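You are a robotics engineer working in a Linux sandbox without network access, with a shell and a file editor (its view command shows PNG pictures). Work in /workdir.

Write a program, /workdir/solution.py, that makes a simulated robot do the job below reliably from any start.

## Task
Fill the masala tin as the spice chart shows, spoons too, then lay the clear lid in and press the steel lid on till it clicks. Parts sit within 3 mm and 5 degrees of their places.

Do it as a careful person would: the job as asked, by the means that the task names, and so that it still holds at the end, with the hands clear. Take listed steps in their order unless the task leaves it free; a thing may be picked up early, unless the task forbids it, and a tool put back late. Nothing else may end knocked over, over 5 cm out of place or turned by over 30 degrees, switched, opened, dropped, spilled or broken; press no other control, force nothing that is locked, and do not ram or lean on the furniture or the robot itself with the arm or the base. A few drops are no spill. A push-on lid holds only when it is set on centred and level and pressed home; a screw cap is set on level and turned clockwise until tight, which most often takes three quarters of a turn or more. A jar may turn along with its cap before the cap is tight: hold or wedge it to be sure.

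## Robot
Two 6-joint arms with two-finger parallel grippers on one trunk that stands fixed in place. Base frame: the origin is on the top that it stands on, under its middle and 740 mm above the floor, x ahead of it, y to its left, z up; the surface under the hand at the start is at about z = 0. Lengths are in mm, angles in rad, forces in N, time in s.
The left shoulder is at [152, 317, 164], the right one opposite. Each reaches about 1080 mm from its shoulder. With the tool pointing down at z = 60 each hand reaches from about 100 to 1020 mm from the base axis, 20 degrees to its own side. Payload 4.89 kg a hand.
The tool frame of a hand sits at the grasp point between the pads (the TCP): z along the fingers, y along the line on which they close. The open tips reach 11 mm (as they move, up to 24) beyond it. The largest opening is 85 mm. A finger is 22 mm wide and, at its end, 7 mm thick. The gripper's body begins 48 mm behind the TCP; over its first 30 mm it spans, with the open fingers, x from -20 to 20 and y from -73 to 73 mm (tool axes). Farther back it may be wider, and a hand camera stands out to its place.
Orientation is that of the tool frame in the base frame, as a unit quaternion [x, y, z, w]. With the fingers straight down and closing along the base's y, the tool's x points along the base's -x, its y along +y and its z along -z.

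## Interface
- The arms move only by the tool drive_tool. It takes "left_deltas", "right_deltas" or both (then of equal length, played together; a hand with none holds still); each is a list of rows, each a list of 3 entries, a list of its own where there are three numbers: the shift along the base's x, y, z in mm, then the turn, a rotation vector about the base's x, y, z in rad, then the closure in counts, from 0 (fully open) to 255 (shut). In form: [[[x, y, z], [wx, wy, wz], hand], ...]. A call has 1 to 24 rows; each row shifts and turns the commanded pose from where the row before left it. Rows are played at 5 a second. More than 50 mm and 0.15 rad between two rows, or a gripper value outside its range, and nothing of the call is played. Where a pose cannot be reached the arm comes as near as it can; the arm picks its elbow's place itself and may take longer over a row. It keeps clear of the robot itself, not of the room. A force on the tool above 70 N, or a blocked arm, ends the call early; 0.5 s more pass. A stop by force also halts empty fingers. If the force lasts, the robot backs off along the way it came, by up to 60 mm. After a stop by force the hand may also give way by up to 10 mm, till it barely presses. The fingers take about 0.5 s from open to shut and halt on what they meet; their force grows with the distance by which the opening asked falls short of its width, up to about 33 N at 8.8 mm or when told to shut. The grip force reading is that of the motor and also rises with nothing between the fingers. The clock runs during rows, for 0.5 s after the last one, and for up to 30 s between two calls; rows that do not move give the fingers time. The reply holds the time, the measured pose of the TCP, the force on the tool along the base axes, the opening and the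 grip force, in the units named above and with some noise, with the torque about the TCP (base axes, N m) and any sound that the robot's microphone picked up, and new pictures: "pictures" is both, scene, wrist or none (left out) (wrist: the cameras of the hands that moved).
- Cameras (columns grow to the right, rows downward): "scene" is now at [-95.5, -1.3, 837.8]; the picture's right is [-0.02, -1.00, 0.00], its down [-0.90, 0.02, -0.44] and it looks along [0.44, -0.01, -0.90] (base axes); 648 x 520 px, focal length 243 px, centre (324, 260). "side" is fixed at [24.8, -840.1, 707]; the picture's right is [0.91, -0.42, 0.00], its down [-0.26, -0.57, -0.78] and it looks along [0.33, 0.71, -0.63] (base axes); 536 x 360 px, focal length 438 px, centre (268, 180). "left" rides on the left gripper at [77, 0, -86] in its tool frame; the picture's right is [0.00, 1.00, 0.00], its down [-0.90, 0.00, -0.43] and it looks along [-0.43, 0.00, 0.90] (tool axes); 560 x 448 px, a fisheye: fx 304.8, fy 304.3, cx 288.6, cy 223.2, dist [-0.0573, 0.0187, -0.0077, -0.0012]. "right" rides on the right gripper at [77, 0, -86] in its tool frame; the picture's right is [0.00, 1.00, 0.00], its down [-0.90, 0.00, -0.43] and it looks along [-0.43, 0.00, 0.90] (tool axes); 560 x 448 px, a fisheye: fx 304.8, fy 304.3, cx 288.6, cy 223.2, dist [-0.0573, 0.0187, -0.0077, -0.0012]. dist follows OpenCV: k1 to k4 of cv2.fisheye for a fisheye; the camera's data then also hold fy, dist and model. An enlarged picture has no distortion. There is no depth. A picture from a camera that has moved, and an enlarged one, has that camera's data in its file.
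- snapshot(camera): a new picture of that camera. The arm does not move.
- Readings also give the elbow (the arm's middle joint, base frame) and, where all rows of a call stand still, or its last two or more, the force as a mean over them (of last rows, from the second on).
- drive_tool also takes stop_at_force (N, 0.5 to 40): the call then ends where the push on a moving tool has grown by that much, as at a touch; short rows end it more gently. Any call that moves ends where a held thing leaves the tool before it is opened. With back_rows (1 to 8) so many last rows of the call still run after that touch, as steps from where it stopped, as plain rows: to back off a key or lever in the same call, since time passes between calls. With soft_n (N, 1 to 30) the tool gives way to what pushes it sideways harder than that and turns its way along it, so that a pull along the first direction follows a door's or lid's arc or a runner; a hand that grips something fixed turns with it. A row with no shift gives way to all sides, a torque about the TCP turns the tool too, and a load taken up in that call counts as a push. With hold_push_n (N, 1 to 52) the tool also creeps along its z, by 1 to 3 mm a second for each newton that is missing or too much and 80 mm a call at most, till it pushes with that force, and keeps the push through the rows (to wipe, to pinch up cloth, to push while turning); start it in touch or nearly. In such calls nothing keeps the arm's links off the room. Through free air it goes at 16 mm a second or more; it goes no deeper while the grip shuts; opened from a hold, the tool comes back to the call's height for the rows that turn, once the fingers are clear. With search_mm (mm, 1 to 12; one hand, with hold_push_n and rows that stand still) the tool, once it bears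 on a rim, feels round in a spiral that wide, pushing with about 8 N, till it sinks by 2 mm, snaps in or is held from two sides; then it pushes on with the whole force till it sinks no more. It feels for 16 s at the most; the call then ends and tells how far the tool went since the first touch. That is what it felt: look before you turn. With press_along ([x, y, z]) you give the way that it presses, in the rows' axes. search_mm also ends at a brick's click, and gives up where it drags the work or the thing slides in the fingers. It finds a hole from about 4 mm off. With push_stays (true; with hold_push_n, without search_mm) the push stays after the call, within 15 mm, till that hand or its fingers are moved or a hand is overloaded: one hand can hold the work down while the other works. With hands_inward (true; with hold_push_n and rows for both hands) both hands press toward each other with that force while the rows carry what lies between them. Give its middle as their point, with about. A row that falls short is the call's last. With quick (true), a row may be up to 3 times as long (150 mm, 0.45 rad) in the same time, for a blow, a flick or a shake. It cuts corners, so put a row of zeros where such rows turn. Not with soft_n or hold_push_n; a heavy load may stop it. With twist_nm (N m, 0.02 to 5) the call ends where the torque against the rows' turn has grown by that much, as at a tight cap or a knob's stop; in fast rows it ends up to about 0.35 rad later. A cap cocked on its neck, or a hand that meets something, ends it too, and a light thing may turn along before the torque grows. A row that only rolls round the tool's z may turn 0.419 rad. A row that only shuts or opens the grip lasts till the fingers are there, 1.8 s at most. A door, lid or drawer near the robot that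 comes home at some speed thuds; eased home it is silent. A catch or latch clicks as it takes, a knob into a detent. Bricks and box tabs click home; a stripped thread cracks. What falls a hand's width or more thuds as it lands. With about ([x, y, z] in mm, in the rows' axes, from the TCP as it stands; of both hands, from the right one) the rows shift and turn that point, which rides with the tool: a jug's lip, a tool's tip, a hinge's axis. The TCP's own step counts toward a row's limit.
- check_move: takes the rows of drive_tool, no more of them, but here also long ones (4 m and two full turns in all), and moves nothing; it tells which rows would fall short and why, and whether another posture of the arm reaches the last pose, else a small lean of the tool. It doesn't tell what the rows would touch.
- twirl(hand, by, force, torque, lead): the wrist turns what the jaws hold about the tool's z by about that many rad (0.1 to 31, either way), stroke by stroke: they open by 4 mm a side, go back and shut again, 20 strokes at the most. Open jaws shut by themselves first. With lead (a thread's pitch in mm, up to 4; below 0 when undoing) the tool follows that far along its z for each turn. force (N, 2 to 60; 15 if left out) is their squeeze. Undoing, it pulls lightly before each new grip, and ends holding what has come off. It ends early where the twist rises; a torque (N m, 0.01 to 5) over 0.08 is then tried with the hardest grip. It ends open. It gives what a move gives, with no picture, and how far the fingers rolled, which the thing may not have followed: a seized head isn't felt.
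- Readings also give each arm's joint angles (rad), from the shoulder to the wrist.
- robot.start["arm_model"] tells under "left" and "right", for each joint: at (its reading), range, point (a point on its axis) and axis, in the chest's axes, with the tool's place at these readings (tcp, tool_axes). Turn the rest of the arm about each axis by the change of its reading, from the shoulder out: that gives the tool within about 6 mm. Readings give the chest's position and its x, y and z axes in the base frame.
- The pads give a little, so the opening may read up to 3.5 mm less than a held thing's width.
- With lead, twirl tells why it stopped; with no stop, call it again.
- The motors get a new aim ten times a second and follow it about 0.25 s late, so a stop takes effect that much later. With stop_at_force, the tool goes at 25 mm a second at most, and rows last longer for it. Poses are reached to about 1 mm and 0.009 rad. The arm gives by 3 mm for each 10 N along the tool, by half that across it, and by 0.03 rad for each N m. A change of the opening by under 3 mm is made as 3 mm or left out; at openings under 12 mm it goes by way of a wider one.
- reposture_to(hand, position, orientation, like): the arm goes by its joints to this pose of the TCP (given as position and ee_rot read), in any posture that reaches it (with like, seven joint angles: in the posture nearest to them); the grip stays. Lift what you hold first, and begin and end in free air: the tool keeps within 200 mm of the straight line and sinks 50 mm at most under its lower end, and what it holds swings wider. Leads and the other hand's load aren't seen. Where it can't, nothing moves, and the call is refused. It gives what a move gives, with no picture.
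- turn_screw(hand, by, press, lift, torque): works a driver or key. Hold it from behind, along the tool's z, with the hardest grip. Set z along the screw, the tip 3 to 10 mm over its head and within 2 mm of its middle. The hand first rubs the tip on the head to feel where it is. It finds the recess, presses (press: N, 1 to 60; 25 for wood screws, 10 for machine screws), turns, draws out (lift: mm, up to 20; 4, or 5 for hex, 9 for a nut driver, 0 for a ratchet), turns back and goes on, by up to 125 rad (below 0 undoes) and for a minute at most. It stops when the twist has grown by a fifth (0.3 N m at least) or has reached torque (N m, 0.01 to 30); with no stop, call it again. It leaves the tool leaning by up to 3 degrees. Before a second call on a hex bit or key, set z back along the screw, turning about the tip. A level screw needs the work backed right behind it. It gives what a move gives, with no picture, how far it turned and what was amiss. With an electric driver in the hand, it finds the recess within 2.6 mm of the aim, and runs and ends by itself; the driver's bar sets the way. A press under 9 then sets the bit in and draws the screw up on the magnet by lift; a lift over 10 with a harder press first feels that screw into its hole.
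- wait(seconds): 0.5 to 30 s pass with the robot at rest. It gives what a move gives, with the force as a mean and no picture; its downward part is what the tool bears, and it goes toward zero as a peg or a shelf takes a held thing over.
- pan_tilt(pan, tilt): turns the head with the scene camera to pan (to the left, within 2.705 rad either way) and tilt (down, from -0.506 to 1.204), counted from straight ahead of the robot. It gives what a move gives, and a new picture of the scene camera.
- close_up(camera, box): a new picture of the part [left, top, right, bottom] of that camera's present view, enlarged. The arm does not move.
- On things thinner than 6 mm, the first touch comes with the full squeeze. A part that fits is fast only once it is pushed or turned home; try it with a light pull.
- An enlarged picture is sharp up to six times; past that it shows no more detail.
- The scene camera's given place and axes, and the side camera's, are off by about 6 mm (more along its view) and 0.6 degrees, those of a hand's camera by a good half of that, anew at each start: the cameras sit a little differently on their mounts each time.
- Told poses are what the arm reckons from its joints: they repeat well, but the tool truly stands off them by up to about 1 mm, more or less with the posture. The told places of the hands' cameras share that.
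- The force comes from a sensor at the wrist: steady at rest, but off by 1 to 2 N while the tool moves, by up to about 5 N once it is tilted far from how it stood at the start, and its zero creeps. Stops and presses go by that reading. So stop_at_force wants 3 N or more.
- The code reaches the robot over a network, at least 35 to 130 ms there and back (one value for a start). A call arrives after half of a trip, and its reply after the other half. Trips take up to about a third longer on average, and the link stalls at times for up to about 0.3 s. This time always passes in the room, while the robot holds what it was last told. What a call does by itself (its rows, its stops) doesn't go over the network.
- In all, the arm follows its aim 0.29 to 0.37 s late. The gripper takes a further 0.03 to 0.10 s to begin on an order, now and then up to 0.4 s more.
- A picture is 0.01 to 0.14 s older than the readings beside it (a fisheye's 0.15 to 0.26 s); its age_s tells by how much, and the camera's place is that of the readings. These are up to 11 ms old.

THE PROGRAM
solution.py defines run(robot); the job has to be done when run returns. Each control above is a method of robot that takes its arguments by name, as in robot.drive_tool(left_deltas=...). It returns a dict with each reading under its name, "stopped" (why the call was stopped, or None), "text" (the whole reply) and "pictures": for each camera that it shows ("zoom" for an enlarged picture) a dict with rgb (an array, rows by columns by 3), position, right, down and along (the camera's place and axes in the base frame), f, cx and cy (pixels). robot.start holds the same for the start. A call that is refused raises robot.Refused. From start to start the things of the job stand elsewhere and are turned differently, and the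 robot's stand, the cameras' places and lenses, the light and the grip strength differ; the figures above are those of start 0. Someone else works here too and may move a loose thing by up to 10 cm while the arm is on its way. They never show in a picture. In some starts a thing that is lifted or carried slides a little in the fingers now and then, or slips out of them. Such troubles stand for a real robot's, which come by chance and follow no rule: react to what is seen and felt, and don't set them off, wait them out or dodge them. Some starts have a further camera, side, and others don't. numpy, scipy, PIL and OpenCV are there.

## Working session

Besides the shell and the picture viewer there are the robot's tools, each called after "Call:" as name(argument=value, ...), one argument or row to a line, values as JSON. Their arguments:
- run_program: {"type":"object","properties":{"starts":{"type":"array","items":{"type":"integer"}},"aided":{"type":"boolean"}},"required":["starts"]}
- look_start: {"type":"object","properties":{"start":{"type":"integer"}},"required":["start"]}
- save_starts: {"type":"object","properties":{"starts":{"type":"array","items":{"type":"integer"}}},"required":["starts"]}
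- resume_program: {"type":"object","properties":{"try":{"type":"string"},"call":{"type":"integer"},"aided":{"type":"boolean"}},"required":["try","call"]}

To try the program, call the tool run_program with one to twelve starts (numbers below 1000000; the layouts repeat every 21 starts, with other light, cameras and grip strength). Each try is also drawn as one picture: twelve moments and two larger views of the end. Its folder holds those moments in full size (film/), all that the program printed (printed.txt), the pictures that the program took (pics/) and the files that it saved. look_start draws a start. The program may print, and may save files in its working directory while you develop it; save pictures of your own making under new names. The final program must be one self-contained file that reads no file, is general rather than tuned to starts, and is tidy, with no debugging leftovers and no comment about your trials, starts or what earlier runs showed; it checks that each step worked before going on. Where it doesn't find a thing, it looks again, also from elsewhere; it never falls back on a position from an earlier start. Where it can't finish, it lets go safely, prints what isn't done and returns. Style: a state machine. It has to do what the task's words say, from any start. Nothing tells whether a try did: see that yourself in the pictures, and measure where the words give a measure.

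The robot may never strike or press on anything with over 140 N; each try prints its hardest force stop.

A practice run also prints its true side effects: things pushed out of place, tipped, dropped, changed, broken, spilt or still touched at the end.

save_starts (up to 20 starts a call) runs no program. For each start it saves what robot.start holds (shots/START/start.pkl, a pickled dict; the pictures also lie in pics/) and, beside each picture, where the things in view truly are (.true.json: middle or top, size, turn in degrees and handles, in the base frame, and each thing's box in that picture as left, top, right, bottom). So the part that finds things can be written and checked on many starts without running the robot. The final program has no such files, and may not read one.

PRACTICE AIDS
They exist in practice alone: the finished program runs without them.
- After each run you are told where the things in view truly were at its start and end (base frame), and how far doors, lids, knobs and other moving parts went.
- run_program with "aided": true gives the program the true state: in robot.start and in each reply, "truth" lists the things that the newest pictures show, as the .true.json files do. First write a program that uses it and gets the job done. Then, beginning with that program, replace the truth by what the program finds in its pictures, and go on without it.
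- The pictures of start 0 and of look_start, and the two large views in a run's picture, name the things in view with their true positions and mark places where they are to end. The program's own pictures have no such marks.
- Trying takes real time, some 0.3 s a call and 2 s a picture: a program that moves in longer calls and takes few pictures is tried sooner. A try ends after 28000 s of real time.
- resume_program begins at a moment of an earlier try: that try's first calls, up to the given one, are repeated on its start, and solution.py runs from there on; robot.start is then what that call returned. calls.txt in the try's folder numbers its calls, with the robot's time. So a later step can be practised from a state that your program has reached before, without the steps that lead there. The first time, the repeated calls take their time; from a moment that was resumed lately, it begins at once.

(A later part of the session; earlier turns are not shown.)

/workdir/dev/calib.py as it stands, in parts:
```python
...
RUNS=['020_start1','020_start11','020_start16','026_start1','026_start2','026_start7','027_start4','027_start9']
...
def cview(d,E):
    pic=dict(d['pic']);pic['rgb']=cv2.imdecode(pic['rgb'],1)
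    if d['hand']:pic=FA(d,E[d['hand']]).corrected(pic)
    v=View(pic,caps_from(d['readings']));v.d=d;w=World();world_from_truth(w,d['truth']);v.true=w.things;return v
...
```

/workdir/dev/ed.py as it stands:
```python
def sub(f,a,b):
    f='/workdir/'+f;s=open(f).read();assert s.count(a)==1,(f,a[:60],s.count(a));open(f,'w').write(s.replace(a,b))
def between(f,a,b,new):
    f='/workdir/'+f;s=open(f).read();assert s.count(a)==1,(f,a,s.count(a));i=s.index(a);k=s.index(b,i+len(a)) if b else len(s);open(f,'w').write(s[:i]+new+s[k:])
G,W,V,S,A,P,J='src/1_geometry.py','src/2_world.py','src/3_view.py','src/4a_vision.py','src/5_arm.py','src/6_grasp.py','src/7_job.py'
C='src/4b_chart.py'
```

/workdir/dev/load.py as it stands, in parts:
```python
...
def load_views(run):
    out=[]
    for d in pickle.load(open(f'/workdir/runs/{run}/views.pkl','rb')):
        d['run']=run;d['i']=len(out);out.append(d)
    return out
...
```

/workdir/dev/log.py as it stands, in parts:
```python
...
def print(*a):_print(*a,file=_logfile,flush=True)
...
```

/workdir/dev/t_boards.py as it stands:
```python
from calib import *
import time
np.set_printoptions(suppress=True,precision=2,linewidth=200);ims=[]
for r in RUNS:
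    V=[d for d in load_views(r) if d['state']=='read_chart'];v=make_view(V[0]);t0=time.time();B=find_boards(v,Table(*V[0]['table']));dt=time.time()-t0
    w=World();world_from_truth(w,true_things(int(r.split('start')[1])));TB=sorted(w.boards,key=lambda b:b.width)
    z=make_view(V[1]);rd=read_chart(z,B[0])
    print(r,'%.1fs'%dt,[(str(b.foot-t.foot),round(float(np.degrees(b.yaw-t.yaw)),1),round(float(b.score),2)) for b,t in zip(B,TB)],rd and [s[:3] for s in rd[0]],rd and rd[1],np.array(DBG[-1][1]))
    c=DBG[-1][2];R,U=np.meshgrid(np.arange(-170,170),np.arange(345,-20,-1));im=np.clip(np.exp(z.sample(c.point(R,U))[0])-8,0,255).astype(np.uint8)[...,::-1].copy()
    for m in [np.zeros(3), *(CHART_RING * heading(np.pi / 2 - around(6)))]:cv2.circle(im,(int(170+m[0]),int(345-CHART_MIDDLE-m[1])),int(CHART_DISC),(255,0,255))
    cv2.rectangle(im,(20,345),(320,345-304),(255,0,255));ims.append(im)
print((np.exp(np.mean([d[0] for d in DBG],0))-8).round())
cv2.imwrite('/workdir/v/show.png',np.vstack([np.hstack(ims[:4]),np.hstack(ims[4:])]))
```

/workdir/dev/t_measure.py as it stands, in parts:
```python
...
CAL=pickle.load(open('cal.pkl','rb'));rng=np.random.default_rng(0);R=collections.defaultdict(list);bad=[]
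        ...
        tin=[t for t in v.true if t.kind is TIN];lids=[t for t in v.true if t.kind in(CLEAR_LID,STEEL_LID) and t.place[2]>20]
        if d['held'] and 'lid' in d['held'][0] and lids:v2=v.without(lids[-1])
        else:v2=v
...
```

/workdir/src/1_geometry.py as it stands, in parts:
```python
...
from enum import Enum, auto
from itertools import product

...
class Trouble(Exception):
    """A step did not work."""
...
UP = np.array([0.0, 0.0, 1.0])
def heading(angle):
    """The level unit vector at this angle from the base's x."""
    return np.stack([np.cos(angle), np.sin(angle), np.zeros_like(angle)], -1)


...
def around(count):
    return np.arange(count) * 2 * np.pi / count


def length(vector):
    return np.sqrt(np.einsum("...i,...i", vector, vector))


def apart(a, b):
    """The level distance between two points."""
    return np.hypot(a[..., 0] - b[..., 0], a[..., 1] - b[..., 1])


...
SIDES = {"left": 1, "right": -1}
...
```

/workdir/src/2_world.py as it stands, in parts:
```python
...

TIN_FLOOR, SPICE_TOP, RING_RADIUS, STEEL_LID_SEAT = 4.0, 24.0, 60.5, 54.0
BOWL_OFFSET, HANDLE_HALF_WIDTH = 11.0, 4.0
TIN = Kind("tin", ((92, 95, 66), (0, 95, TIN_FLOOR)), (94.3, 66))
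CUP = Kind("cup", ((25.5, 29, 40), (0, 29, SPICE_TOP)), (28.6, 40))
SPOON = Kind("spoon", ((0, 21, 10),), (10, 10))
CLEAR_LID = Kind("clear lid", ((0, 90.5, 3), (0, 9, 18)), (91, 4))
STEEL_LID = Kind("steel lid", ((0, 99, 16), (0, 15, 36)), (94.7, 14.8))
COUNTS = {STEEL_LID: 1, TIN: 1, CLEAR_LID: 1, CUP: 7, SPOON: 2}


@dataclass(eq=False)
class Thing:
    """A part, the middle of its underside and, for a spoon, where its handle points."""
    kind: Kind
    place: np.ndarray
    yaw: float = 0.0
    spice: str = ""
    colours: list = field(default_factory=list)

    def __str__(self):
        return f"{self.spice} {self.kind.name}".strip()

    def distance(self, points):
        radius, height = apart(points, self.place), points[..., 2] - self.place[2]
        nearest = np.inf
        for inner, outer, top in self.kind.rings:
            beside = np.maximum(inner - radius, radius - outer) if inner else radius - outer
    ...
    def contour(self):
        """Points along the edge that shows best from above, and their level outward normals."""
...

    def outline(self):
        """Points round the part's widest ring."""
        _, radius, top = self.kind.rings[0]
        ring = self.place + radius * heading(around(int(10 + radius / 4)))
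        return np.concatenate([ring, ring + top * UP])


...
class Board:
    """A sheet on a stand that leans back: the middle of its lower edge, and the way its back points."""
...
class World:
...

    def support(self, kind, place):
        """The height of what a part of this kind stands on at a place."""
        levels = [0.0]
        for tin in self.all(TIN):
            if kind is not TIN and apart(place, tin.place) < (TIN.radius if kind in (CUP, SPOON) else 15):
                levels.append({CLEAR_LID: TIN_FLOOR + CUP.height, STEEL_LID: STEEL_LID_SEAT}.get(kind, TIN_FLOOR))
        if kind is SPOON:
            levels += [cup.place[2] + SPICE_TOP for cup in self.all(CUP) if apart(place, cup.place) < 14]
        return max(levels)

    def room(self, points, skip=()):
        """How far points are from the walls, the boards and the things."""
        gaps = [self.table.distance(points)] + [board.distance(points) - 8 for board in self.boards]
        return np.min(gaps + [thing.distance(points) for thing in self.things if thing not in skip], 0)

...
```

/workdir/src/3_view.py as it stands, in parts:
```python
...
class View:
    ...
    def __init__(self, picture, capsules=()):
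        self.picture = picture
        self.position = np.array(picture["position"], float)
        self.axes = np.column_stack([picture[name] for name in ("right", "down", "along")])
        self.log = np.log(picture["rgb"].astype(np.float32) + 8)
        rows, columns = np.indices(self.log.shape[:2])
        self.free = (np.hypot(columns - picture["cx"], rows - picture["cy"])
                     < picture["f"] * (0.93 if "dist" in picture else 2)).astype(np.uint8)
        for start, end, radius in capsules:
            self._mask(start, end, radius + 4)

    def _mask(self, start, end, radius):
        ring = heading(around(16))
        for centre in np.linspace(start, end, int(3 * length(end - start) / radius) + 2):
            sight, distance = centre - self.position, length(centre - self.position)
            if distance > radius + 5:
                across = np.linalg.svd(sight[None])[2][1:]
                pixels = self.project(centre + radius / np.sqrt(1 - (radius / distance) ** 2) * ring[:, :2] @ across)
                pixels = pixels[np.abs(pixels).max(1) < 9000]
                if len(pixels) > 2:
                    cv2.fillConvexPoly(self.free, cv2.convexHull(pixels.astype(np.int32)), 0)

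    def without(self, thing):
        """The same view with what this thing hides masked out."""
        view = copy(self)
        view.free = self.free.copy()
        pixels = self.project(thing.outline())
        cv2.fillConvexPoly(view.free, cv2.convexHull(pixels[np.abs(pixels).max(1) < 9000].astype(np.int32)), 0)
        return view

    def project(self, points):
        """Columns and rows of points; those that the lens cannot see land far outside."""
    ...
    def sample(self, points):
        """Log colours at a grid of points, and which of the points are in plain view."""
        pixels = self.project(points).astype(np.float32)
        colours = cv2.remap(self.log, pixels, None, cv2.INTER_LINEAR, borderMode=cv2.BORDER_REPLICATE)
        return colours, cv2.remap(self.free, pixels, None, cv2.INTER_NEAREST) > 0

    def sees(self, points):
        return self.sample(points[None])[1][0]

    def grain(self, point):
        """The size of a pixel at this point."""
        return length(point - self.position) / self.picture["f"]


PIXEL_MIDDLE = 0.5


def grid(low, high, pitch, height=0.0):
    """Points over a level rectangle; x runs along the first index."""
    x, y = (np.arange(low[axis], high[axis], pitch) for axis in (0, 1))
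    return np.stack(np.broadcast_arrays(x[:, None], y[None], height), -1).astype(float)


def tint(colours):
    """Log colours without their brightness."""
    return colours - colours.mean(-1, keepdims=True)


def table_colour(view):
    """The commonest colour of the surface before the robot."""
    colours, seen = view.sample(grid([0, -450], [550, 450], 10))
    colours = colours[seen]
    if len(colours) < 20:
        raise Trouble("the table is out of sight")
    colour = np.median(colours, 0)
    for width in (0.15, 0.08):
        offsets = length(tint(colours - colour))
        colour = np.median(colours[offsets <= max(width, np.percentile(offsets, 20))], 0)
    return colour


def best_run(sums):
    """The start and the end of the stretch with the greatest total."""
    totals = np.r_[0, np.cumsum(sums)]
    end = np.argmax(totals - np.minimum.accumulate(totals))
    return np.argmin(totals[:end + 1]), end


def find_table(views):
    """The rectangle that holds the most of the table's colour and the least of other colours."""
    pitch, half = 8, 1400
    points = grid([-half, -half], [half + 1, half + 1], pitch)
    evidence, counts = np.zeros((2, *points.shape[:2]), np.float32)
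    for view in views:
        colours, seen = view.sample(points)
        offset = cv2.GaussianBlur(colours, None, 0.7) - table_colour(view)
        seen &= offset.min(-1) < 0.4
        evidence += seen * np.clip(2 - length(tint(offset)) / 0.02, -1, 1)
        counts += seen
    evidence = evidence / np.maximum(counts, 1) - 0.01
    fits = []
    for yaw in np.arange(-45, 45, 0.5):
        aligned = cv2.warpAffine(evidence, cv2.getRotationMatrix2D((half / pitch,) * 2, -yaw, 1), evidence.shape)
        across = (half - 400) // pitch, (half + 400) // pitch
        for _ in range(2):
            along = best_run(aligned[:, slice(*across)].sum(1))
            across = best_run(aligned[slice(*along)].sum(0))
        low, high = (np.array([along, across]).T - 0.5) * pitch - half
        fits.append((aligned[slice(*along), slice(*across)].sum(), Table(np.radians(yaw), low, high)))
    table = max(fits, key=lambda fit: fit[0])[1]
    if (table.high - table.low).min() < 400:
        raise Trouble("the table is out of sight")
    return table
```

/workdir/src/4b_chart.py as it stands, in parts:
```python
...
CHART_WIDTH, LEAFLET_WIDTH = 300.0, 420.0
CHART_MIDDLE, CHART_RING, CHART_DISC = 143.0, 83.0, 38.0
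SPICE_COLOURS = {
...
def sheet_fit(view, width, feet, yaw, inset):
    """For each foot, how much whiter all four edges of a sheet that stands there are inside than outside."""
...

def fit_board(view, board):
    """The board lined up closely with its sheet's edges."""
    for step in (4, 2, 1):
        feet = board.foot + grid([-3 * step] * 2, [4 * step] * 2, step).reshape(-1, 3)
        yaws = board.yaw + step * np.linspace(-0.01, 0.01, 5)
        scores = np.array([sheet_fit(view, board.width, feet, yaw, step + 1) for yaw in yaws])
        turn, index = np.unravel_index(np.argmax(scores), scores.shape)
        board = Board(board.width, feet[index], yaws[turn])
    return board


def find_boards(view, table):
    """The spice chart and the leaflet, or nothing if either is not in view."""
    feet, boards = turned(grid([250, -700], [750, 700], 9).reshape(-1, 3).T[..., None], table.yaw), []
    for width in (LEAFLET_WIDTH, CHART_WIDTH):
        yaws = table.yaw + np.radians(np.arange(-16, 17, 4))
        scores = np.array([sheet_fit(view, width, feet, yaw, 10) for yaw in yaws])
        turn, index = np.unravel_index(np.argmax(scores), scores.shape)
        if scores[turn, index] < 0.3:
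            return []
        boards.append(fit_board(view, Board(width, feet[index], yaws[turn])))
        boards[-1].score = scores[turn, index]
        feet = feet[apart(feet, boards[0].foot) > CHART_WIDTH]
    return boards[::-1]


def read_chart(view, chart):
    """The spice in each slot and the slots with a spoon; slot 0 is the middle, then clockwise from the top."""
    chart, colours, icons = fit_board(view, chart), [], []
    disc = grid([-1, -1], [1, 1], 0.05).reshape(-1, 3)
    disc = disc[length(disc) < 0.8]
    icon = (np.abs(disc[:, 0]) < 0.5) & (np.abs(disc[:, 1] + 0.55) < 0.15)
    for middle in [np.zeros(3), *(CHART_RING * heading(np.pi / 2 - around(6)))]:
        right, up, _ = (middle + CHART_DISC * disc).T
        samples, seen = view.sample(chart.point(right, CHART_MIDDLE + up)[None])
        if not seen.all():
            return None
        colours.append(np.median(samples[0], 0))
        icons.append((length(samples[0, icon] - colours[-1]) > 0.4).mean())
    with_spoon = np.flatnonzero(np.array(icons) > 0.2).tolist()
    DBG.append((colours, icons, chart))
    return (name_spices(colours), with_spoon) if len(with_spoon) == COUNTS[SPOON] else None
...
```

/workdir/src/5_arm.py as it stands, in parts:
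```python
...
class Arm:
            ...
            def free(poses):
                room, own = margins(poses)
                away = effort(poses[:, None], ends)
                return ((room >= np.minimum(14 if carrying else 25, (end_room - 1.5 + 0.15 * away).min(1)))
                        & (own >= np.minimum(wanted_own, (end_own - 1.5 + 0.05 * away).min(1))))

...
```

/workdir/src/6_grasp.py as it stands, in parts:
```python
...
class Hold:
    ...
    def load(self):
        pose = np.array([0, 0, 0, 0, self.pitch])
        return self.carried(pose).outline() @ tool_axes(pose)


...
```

View /workdir/v/show.png

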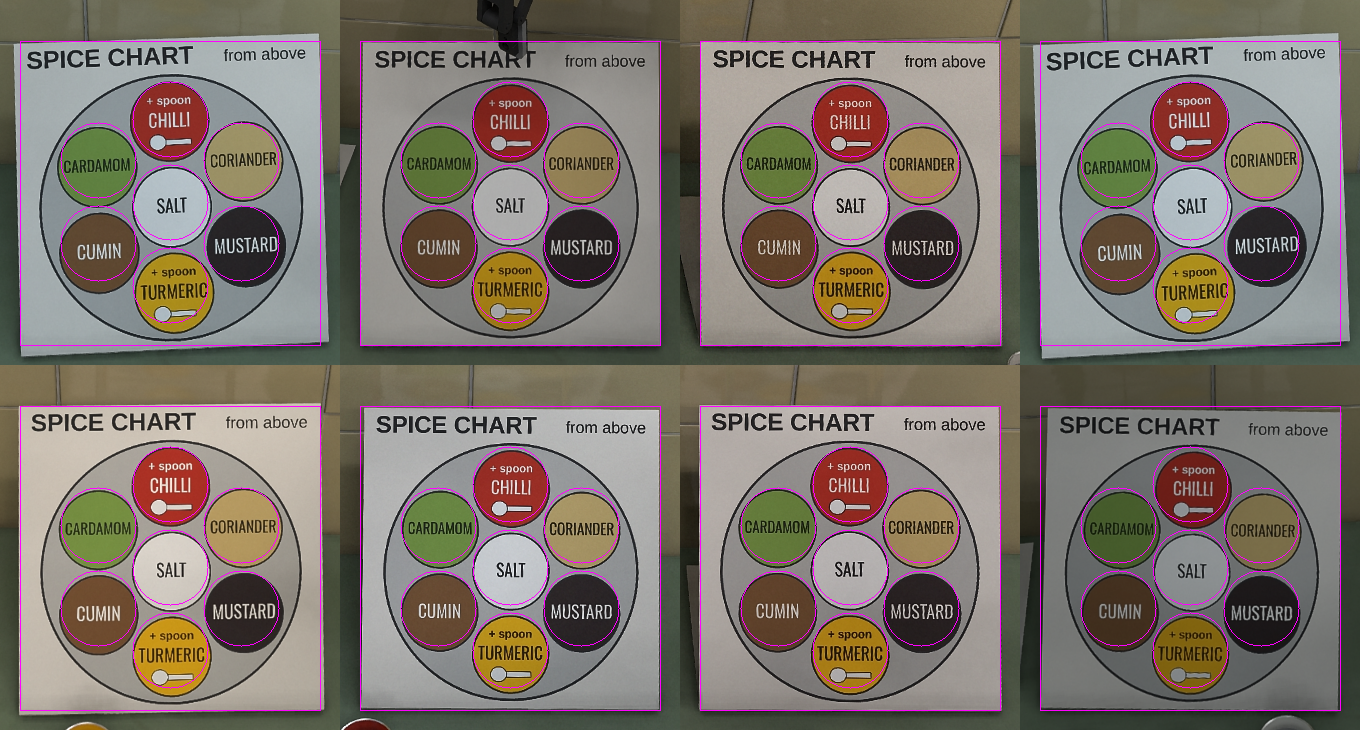

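```bash
cd /workdir/dev && cat > x.py <<'E'
from ed import *
sub(C,'143.0, 83.0, 38.0','139.5, 84.0, 38.0')
between(C,'def fit_board(','def find_boards(','''def fit_board(views, board, rise=0):
    """The board lined up closely with its sheet's edges; rise makes up for a camera that is not calibrated."""
    for step in (7, 5, 3, 2, 1):
        feet = board.foot + step * np.array(list(product(range(-2, 3), range(-2, 3), range(-rise, rise + 1))))
        yaws = board.yaw + step * np.linspace(-0.007, 0.007, 5)
        scores = np.array([sum(sheet_fit(view, board.width, feet, yaw, step + 1) for view in views) for yaw in yaws])
        turn, index = np.unravel_index(np.argmax(scores), scores.shape)
        board = Board(board.width, feet[index], yaws[turn])
    return board


''')
sub(C,'fit_board(view, Board(width, feet[index], yaws[turn]))','fit_board([view], Board(width, feet[index], yaws[turn]))')
sub(C,'fit_board(view, chart), [], []','fit_board([view], chart, rise=2), [], []')
between(W,'    def support(self','    def room(','''    def support(self, kind, place):
        """The height of what a part of this kind stands on at a place."""
        return max([0.0] + [host.place[2] + SEATS[host.kind, kind] for host in self.things
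                            if (host.kind, kind) in SEATS and apart(place, host.place) < play(host.kind, kind)])

''')
sub(W,'CUP: 7, SPOON: 2}\n','''CUP: 7, SPOON: 2}
SEATS = {(TIN, CUP): TIN_FLOOR, (TIN, SPOON): TIN_FLOOR, (CUP, SPOON): SPICE_TOP,  # how high a part sits in another
         (TIN, CLEAR_LID): TIN_FLOOR + CUP.height, (TIN, STEEL_LID): 54.0}


def play(host, kind):
    """How far off the middle of a host a part can be and still count as in it."""
    return max(host.radius - kind.radius, 0) + 12
''')
sub(W,'TIN_FLOOR, SPICE_TOP, RING_RADIUS, STEEL_LID_SEAT = 4.0, 24.0, 60.5, 54.0','TIN_FLOOR, SPICE_TOP, RING_RADIUS = 4.0, 24.0, 60.5')
sub(W,'''    def outline(self):''','''    def circle(self, radius, height):
        return self.place + radius * heading(around(24)) + height * UP

    def outline(self):''')
sub(W,"    colours: list = field(default_factory=list)\n","    colours: list = field(default_factory=list)  # of its spice against the table, one for each sighting\n")
sub(V,'''        self.picture = picture
''','''        self.picture, self.capsules = picture, capsules
''')
sub(V,'''    def without(self, thing):
        """The same view with what this thing hides masked out."""
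        view = copy(self)
        view.free = self.free.copy()
        pixels = self.project(thing.outline())
        cv2.fillConvexPoly(view.free, cv2.convexHull(pixels[np.abs(pixels).max(1) < 9000].astype(np.int32)), 0)
        return view
''','''    def without(self, things):
        """The same view with what these things hide masked out."""
        view = copy(self)
        view.free = self.free.copy()
        for thing in things:
            view._hide(thing.outline())
        return view
''')
sub(V,'''                pixels = self.project(centre + radius / np.sqrt(1 - (radius / distance) ** 2) * ring[:, :2] @ across)
                pixels = pixels[np.abs(pixels).max(1) < 9000]
                if len(pixels) > 2:
                    cv2.fillConvexPoly(self.free, cv2.convexHull(pixels.astype(np.int32)), 0)
''','''                self._hide(centre + radius / np.sqrt(1 - (radius / distance) ** 2) * ring[:, :2] @ across)

    def _hide(self, outline):
        pixels = self.project(outline)
        pixels = pixels[np.abs(pixels).max(1) < 9000]
        if len(pixels) > 2:
            cv2.fillConvexPoly(self.free, cv2.convexHull(pixels.astype(np.int32)), 0)
''')
sub(V,'''        return length(point - self.position) / self.picture["f"]

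''','''        return length(point - self.position) / self.picture["f"]

    def colour(self, points):
        """The middling colour of those points that are in view, against the table's."""
        colours, seen = self.sample(points[None])
        return np.median(colours[seen], 0) - self.table_colour if seen.mean() > 0.25 else np.full(3, np.nan)

    @cached_property
    def table_colour(self):
        """The commonest colour of the surface before the robot."""
        colours, seen = self.sample(grid([0, -650], [550, 650], 10))
        colours = colours[seen]
        if len(colours) < 20:
            raise Trouble("the table is out of sight")
        colour = np.median(colours, 0)
        for width in (0.15, 0.08):
            offsets = length(tint(colours - colour))
            colour = np.median(colours[offsets <= max(width, np.percentile(offsets, 20))], 0)
        return colour

''')
between(V,'def table_colour(view):','def best_run(','')
sub(V,'- table_colour(view)','- view.table_colour')
sub(G,'from itertools import product','from functools import cached_property\nfrom itertools import product')
E
python3 x.py && sed -i 's/v.without(lids\[-1\])/v.without(lids[-1:])/' t_measure.py && python3 t_boards.py | cut -c1-220 && cat > t_col.py <<'E'
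from calib import *
import collections
np.set_printoptions(suppress=True,precision=2,linewidth=200);CAL=pickle.load(open('cal.pkl','rb'));R=collections.defaultdict(list);TC=[]
for r in RUNS:
    for d in load_views(r):
        if not d['hand'] or d['state'] not in('calibrate','search','approach','inspect'):continue
        v=cview(d,CAL[r]);TC.append((r,d['hand'],tint(v.table_colour),d['i'],d['state']))
        for t in v.true:
            if t.place[2]>0 and t.kind is not CUP or v.grain(t.place)>1.4 or any(o.kind in(CLEAR_LID,STEEL_LID) and o.place[2]>0 for o in v.true):continue
            w=v.without([o for o in v.true if o is not t and o.place[2]==0]) if t.place[2]==0 else v
            if w.sees(t.contour()[0]).mean()<.7:continue
            if t.kind is CUP:
                R[t.spice].append(w.colour(t.circle(12,24)))
            if t.kind is SPOON:
                R['spoon bowl'].append(w.colour(t.circle(5,8)-11*heading(t.yaw)));R['spoon handle'].append(w.colour(t.place+10*UP+np.arange(1,20)[:,None]*heading(t.yaw)))
            if t.kind is TIN and not any(o.place[2]>0 for o in v.true):R['tin in'].append(w.colour(t.circle(50,66)));R['tin knob'].append(w.colour(t.circle(8,36))-w.colour(t.circle(50,16)))
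            if t.kind in(CLEAR_LID,STEEL_LID):R[t.kind.name+' in'].append(w.colour(t.circle(55,t.kind.rim[1])));R[t.kind.name+' knob'].append(w.colour(t.circle(6,t.kind.height))-w.colour(t.circle(55,t.kind.rim[1])))
            if t.place[2]==0:R['around '+t.kind.name].append(w.colour(t.circle(t.kind.rim[0]+(20 if t.kind is SPOON else 8),t.kind.rim[1])))
for k in sorted(R):
    a=np.array(R[k]);a=a[~np.isnan(a[:,0])];print('%-18s n%4d mean'%(k,len(a)),a.mean(0),'tint sd',tint(a).std(0),'|tint|',np.percentile(length(tint(a)),[0,5,95,100]),'bright',np.percentile(a.mean(1),[0,5,95,100]))
for r in RUNS:
    for h in SIDES:
        a=np.array([t[2] for t in TC if t[:2]==(r,h)]);m=np.median(a,0);print(r,h,m,np.percentile(length(a-m),[50,95,100]))
E
python3 t_col.py
```

```text
020_start1 0.9s [('[ 9.68 -4.89  0.  ]', -2.6, 0.69), ('[18.04 -5.84  0.  ]', 1.6, 0.58)] ['sal', 'chi', 'cor', 'mus', 'tur', 'cum', 'car'] [1, 4] [0.   0.74 0.   0.   0.9  0.   0.  ]
020_start11 0.9s [('[ 1.44 -3.67  0.  ]', -0.1, 0.86), ('[ 2.97 -6.75  0.  ]', -1.1, 0.83)] ['sal', 'chi', 'cor', 'mus', 'tur', 'cum', 'car'] [1, 4] [0.   0.69 0.   0.   0.84 0.   0.  ]
020_start16 0.9s [('[-5.21 -3.08  0.  ]', -0.1, 0.93), ('[-0.92 -2.42  0.  ]', -0.9, 0.85)] ['sal', 'chi', 'cor', 'mus', 'tur', 'cum', 'car'] [1, 4] [0.   0.76 0.   0.   0.92 0.   0.  ]
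026_start1 0.9s [('[ 9.57 -6.88  0.  ]', -1.4, 0.61), ('[19.04 -5.84  0.  ]', 1.6, 0.56)] ['sal', 'chi', 'cor', 'mus', 'tur', 'cum', 'car'] [1, 4] [0.   0.76 0.   0.   0.89 0.   0.  ]
026_start2 0.9s [('[1.83 9.93 0.  ]', -1.5, 0.8), ('[11.35 13.84  0.  ]', 1.9, 0.77)] ['sal', 'chi', 'cor', 'mus', 'tur', 'cum', 'car'] [1, 4] [0.   0.73 0.   0.   0.83 0.   0.  ]
026_start7 0.9s [('[-0.84 16.41  0.  ]', 0.2, 0.88), ('[-0.49 13.78  0.  ]', -0.2, 0.8)] ['sal', 'chi', 'cor', 'mus', 'tur', 'cum', 'car'] [1, 4] [0.   0.8  0.   0.   0.91 0.   0.  ]
027_start4 0.9s [('[-1.64  0.24  0.  ]', -0.2, 0.87), ('[-2.03  1.7   0.  ]', -0.0, 0.87)] ['sal', 'chi', 'cor', 'mus', 'tur', 'cum', 'car'] [1, 4] [0.   0.69 0.   0.   0.91 0.   0.  ]
027_start9 0.8s [('[-1.34 18.4   0.  ]', -1.3, 0.93), ('[ 2.98 15.39  0.  ]', -1.5, 0.81)] ['sal', 'chi', 'cor', 'mus', 'tur', 'cum', 'car'] [1, 4] [0.   0.69 0.   0.   0.91 0.   0.  ]
[[179. 182. 182.]
 [141.  43.  34.]
 [154. 136.  91.]
 [ 38.  33.  34.]
 [167. 130.  24.]
 [ 92.  66.  44.]
 [ 96. 122.  59.]]
around clear lid   n   8 mean [-0.13 -0.11 -0.15] tint sd [0.01 0.01 0.01] |tint| [0.01 0.01 0.05 0.05] bright [-0.26 -0.24  0.01  0.03]
around cup         n 274 mean [-0.14 -0.13 -0.14] tint sd [0.01 0.01 0.01] |tint| [0.   0.   0.04 0.06] bright [-0.5  -0.36  0.07  0.22]
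around spoon       n 113 mean [-0.08 -0.08 -0.09] tint sd [0.01 0.01 0.01] |tint| [0.   0.   0.04 0.05] bright [-0.4  -0.26  0.1   0.17]
around steel lid   n   1 mean [0.11 0.12 0.14] tint sd [0. 0. 0.] |tint| [0.02 0.02 0.02 0.02] bright [0.12 0.12 0.12 0.12]
around tin         n 166 mean [-0.03 -0.02 -0.02] tint sd [0.01 0.01 0.01] |tint| [0.   0.   0.03 0.04] bright [-0.16 -0.11  0.06  0.1 ]
cardamom           n  95 mean [-0.4  -0.3  -0.77] tint sd [0.01 0.03 0.04] |tint| [0.04 0.28 0.4  0.41] bright [-0.9  -0.89 -0.2  -0.02]
chilli             n 128 mean [-0.   -1.02 -1.03] tint sd [0.28 0.11 0.17] |tint| [0.09 0.15 1.08 1.11] bright [-1.22 -1.1   0.04  0.27]
clear lid in       n   8 mean [0.08 0.06 0.11] tint sd [0.01 0.01 0.02] |tint| [0.01 0.02 0.07 0.07] bright [-0.    0.01  0.19  0.2 ]
clear lid knob     n   7 mean [0.32 0.21 0.18] tint sd [0.02 0.01 0.03] |tint| [0.06 0.06 0.15 0.15] bright [0.09 0.13 0.28 0.28]
coriander          n 131 mean [ 0.14 -0.13 -0.37] tint sd [0.02 0.01 0.02] |tint| [0.29 0.32 0.4  0.41] bright [-0.55 -0.42  0.03  0.12]
cumin              n 108 mean [-0.42 -0.82 -0.98] tint sd [0.05 0.02 0.05] |tint| [0.04 0.34 0.49 0.5 ] bright [-1.28 -1.24 -0.47 -0.16]
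mustard            n 110 mean [-0.99 -1.18 -1.  ] tint sd [0.02 0.02 0.02] |tint| [0.04 0.13 0.17 0.2 ] bright [-1.73 -1.54 -0.77 -0.1 ]
salt               n 131 mean [0.51 0.39 0.55] tint sd [0.01 0.01 0.01] |tint| [0.08 0.1  0.13 0.13] bright [0.09 0.15 0.65 0.77]
spoon bowl         n 113 mean [0.16 0.04 0.17] tint sd [0.01 0.01 0.01] |tint| [0.07 0.08 0.12 0.12] bright [-0.3  -0.1   0.31  0.48]
spoon handle       n 113 mean [0.43 0.31 0.4 ] tint sd [0.03 0.01 0.04] |tint| [0.07 0.08 0.12 0.15] bright [0.06 0.2  0.65 0.99]
steel lid in       n   1 mean [0.51 0.37 0.51] tint sd [0. 0. 0.] |tint| [0.11 0.11 0.11 0.11] bright [0.46 0.46 0.46 0.46]
steel lid knob     n   1 mean [-0.96 -0.99 -0.93] tint sd [0. 0. 0.] |tint| [0.04 0.04 0.04 0.04] bright [-0.96 -0.96 -0.96 -0.96]
tin in             n  75 mean [0.54 0.43 0.58] tint sd [0.01 0.01 0.01] |tint| [0.08 0.09 0.13 0.16] bright [0.22 0.27 0.91 1.07]
tin knob           n  75 mean [0.   0.01 0.01] tint sd [0.01 0.   0.01] |tint| [0.   0.   0.01 0.06] bright [-0.15 -0.1   0.13  0.18]
turmeric           n 112 mean [ 0.43  0.01 -1.31] tint sd [0.15 0.11 0.26] |tint| [0.06 0.38 1.5  1.58] bright [-0.67 -0.54 -0.05  0.16]
020_start1 left [-0.04  0.1  -0.06] [0.01 0.03 0.04]
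020_start1 right [-0.03  0.11 -0.07] [0.01 0.02 0.03]
020_start11 left [-0.02  0.09 -0.06] [0.   0.02 0.03]
020_start11 right [-0.01  0.09 -0.08] [0.   0.01 0.01]
020_start16 left [-0.03  0.09 -0.07] [0.01 0.01 0.01]
020_start16 right [-0.03  0.1  -0.06] [0.   0.01 0.01]
026_start1 left [-0.03  0.11 -0.07] [0.01 0.02 0.04]
026_start1 right [-0.04  0.11 -0.07] [0.   0.02 0.03]
026_start2 left [ 0.03  0.1  -0.12] [0.02 0.03 0.03]
026_start2 right [-0.   0.1 -0.1] [0.01 0.01 0.01]
026_start7 left [-0.03  0.08 -0.04] [0.01 0.04 0.04]
026_start7 right [-0.06  0.09 -0.03] [0.01 0.02 0.02]
027_start4 left [-0.04  0.09 -0.05] [0.01 0.02 0.02]
027_start4 right [-0.03  0.09 -0.06] [0.01 0.01 0.02]
027_start9 left [-0.08  0.1  -0.02] [0.01 0.03 0.03]
027_start9 right [-0.04  0.1  -0.05] [0.   0.04 0.05]
```

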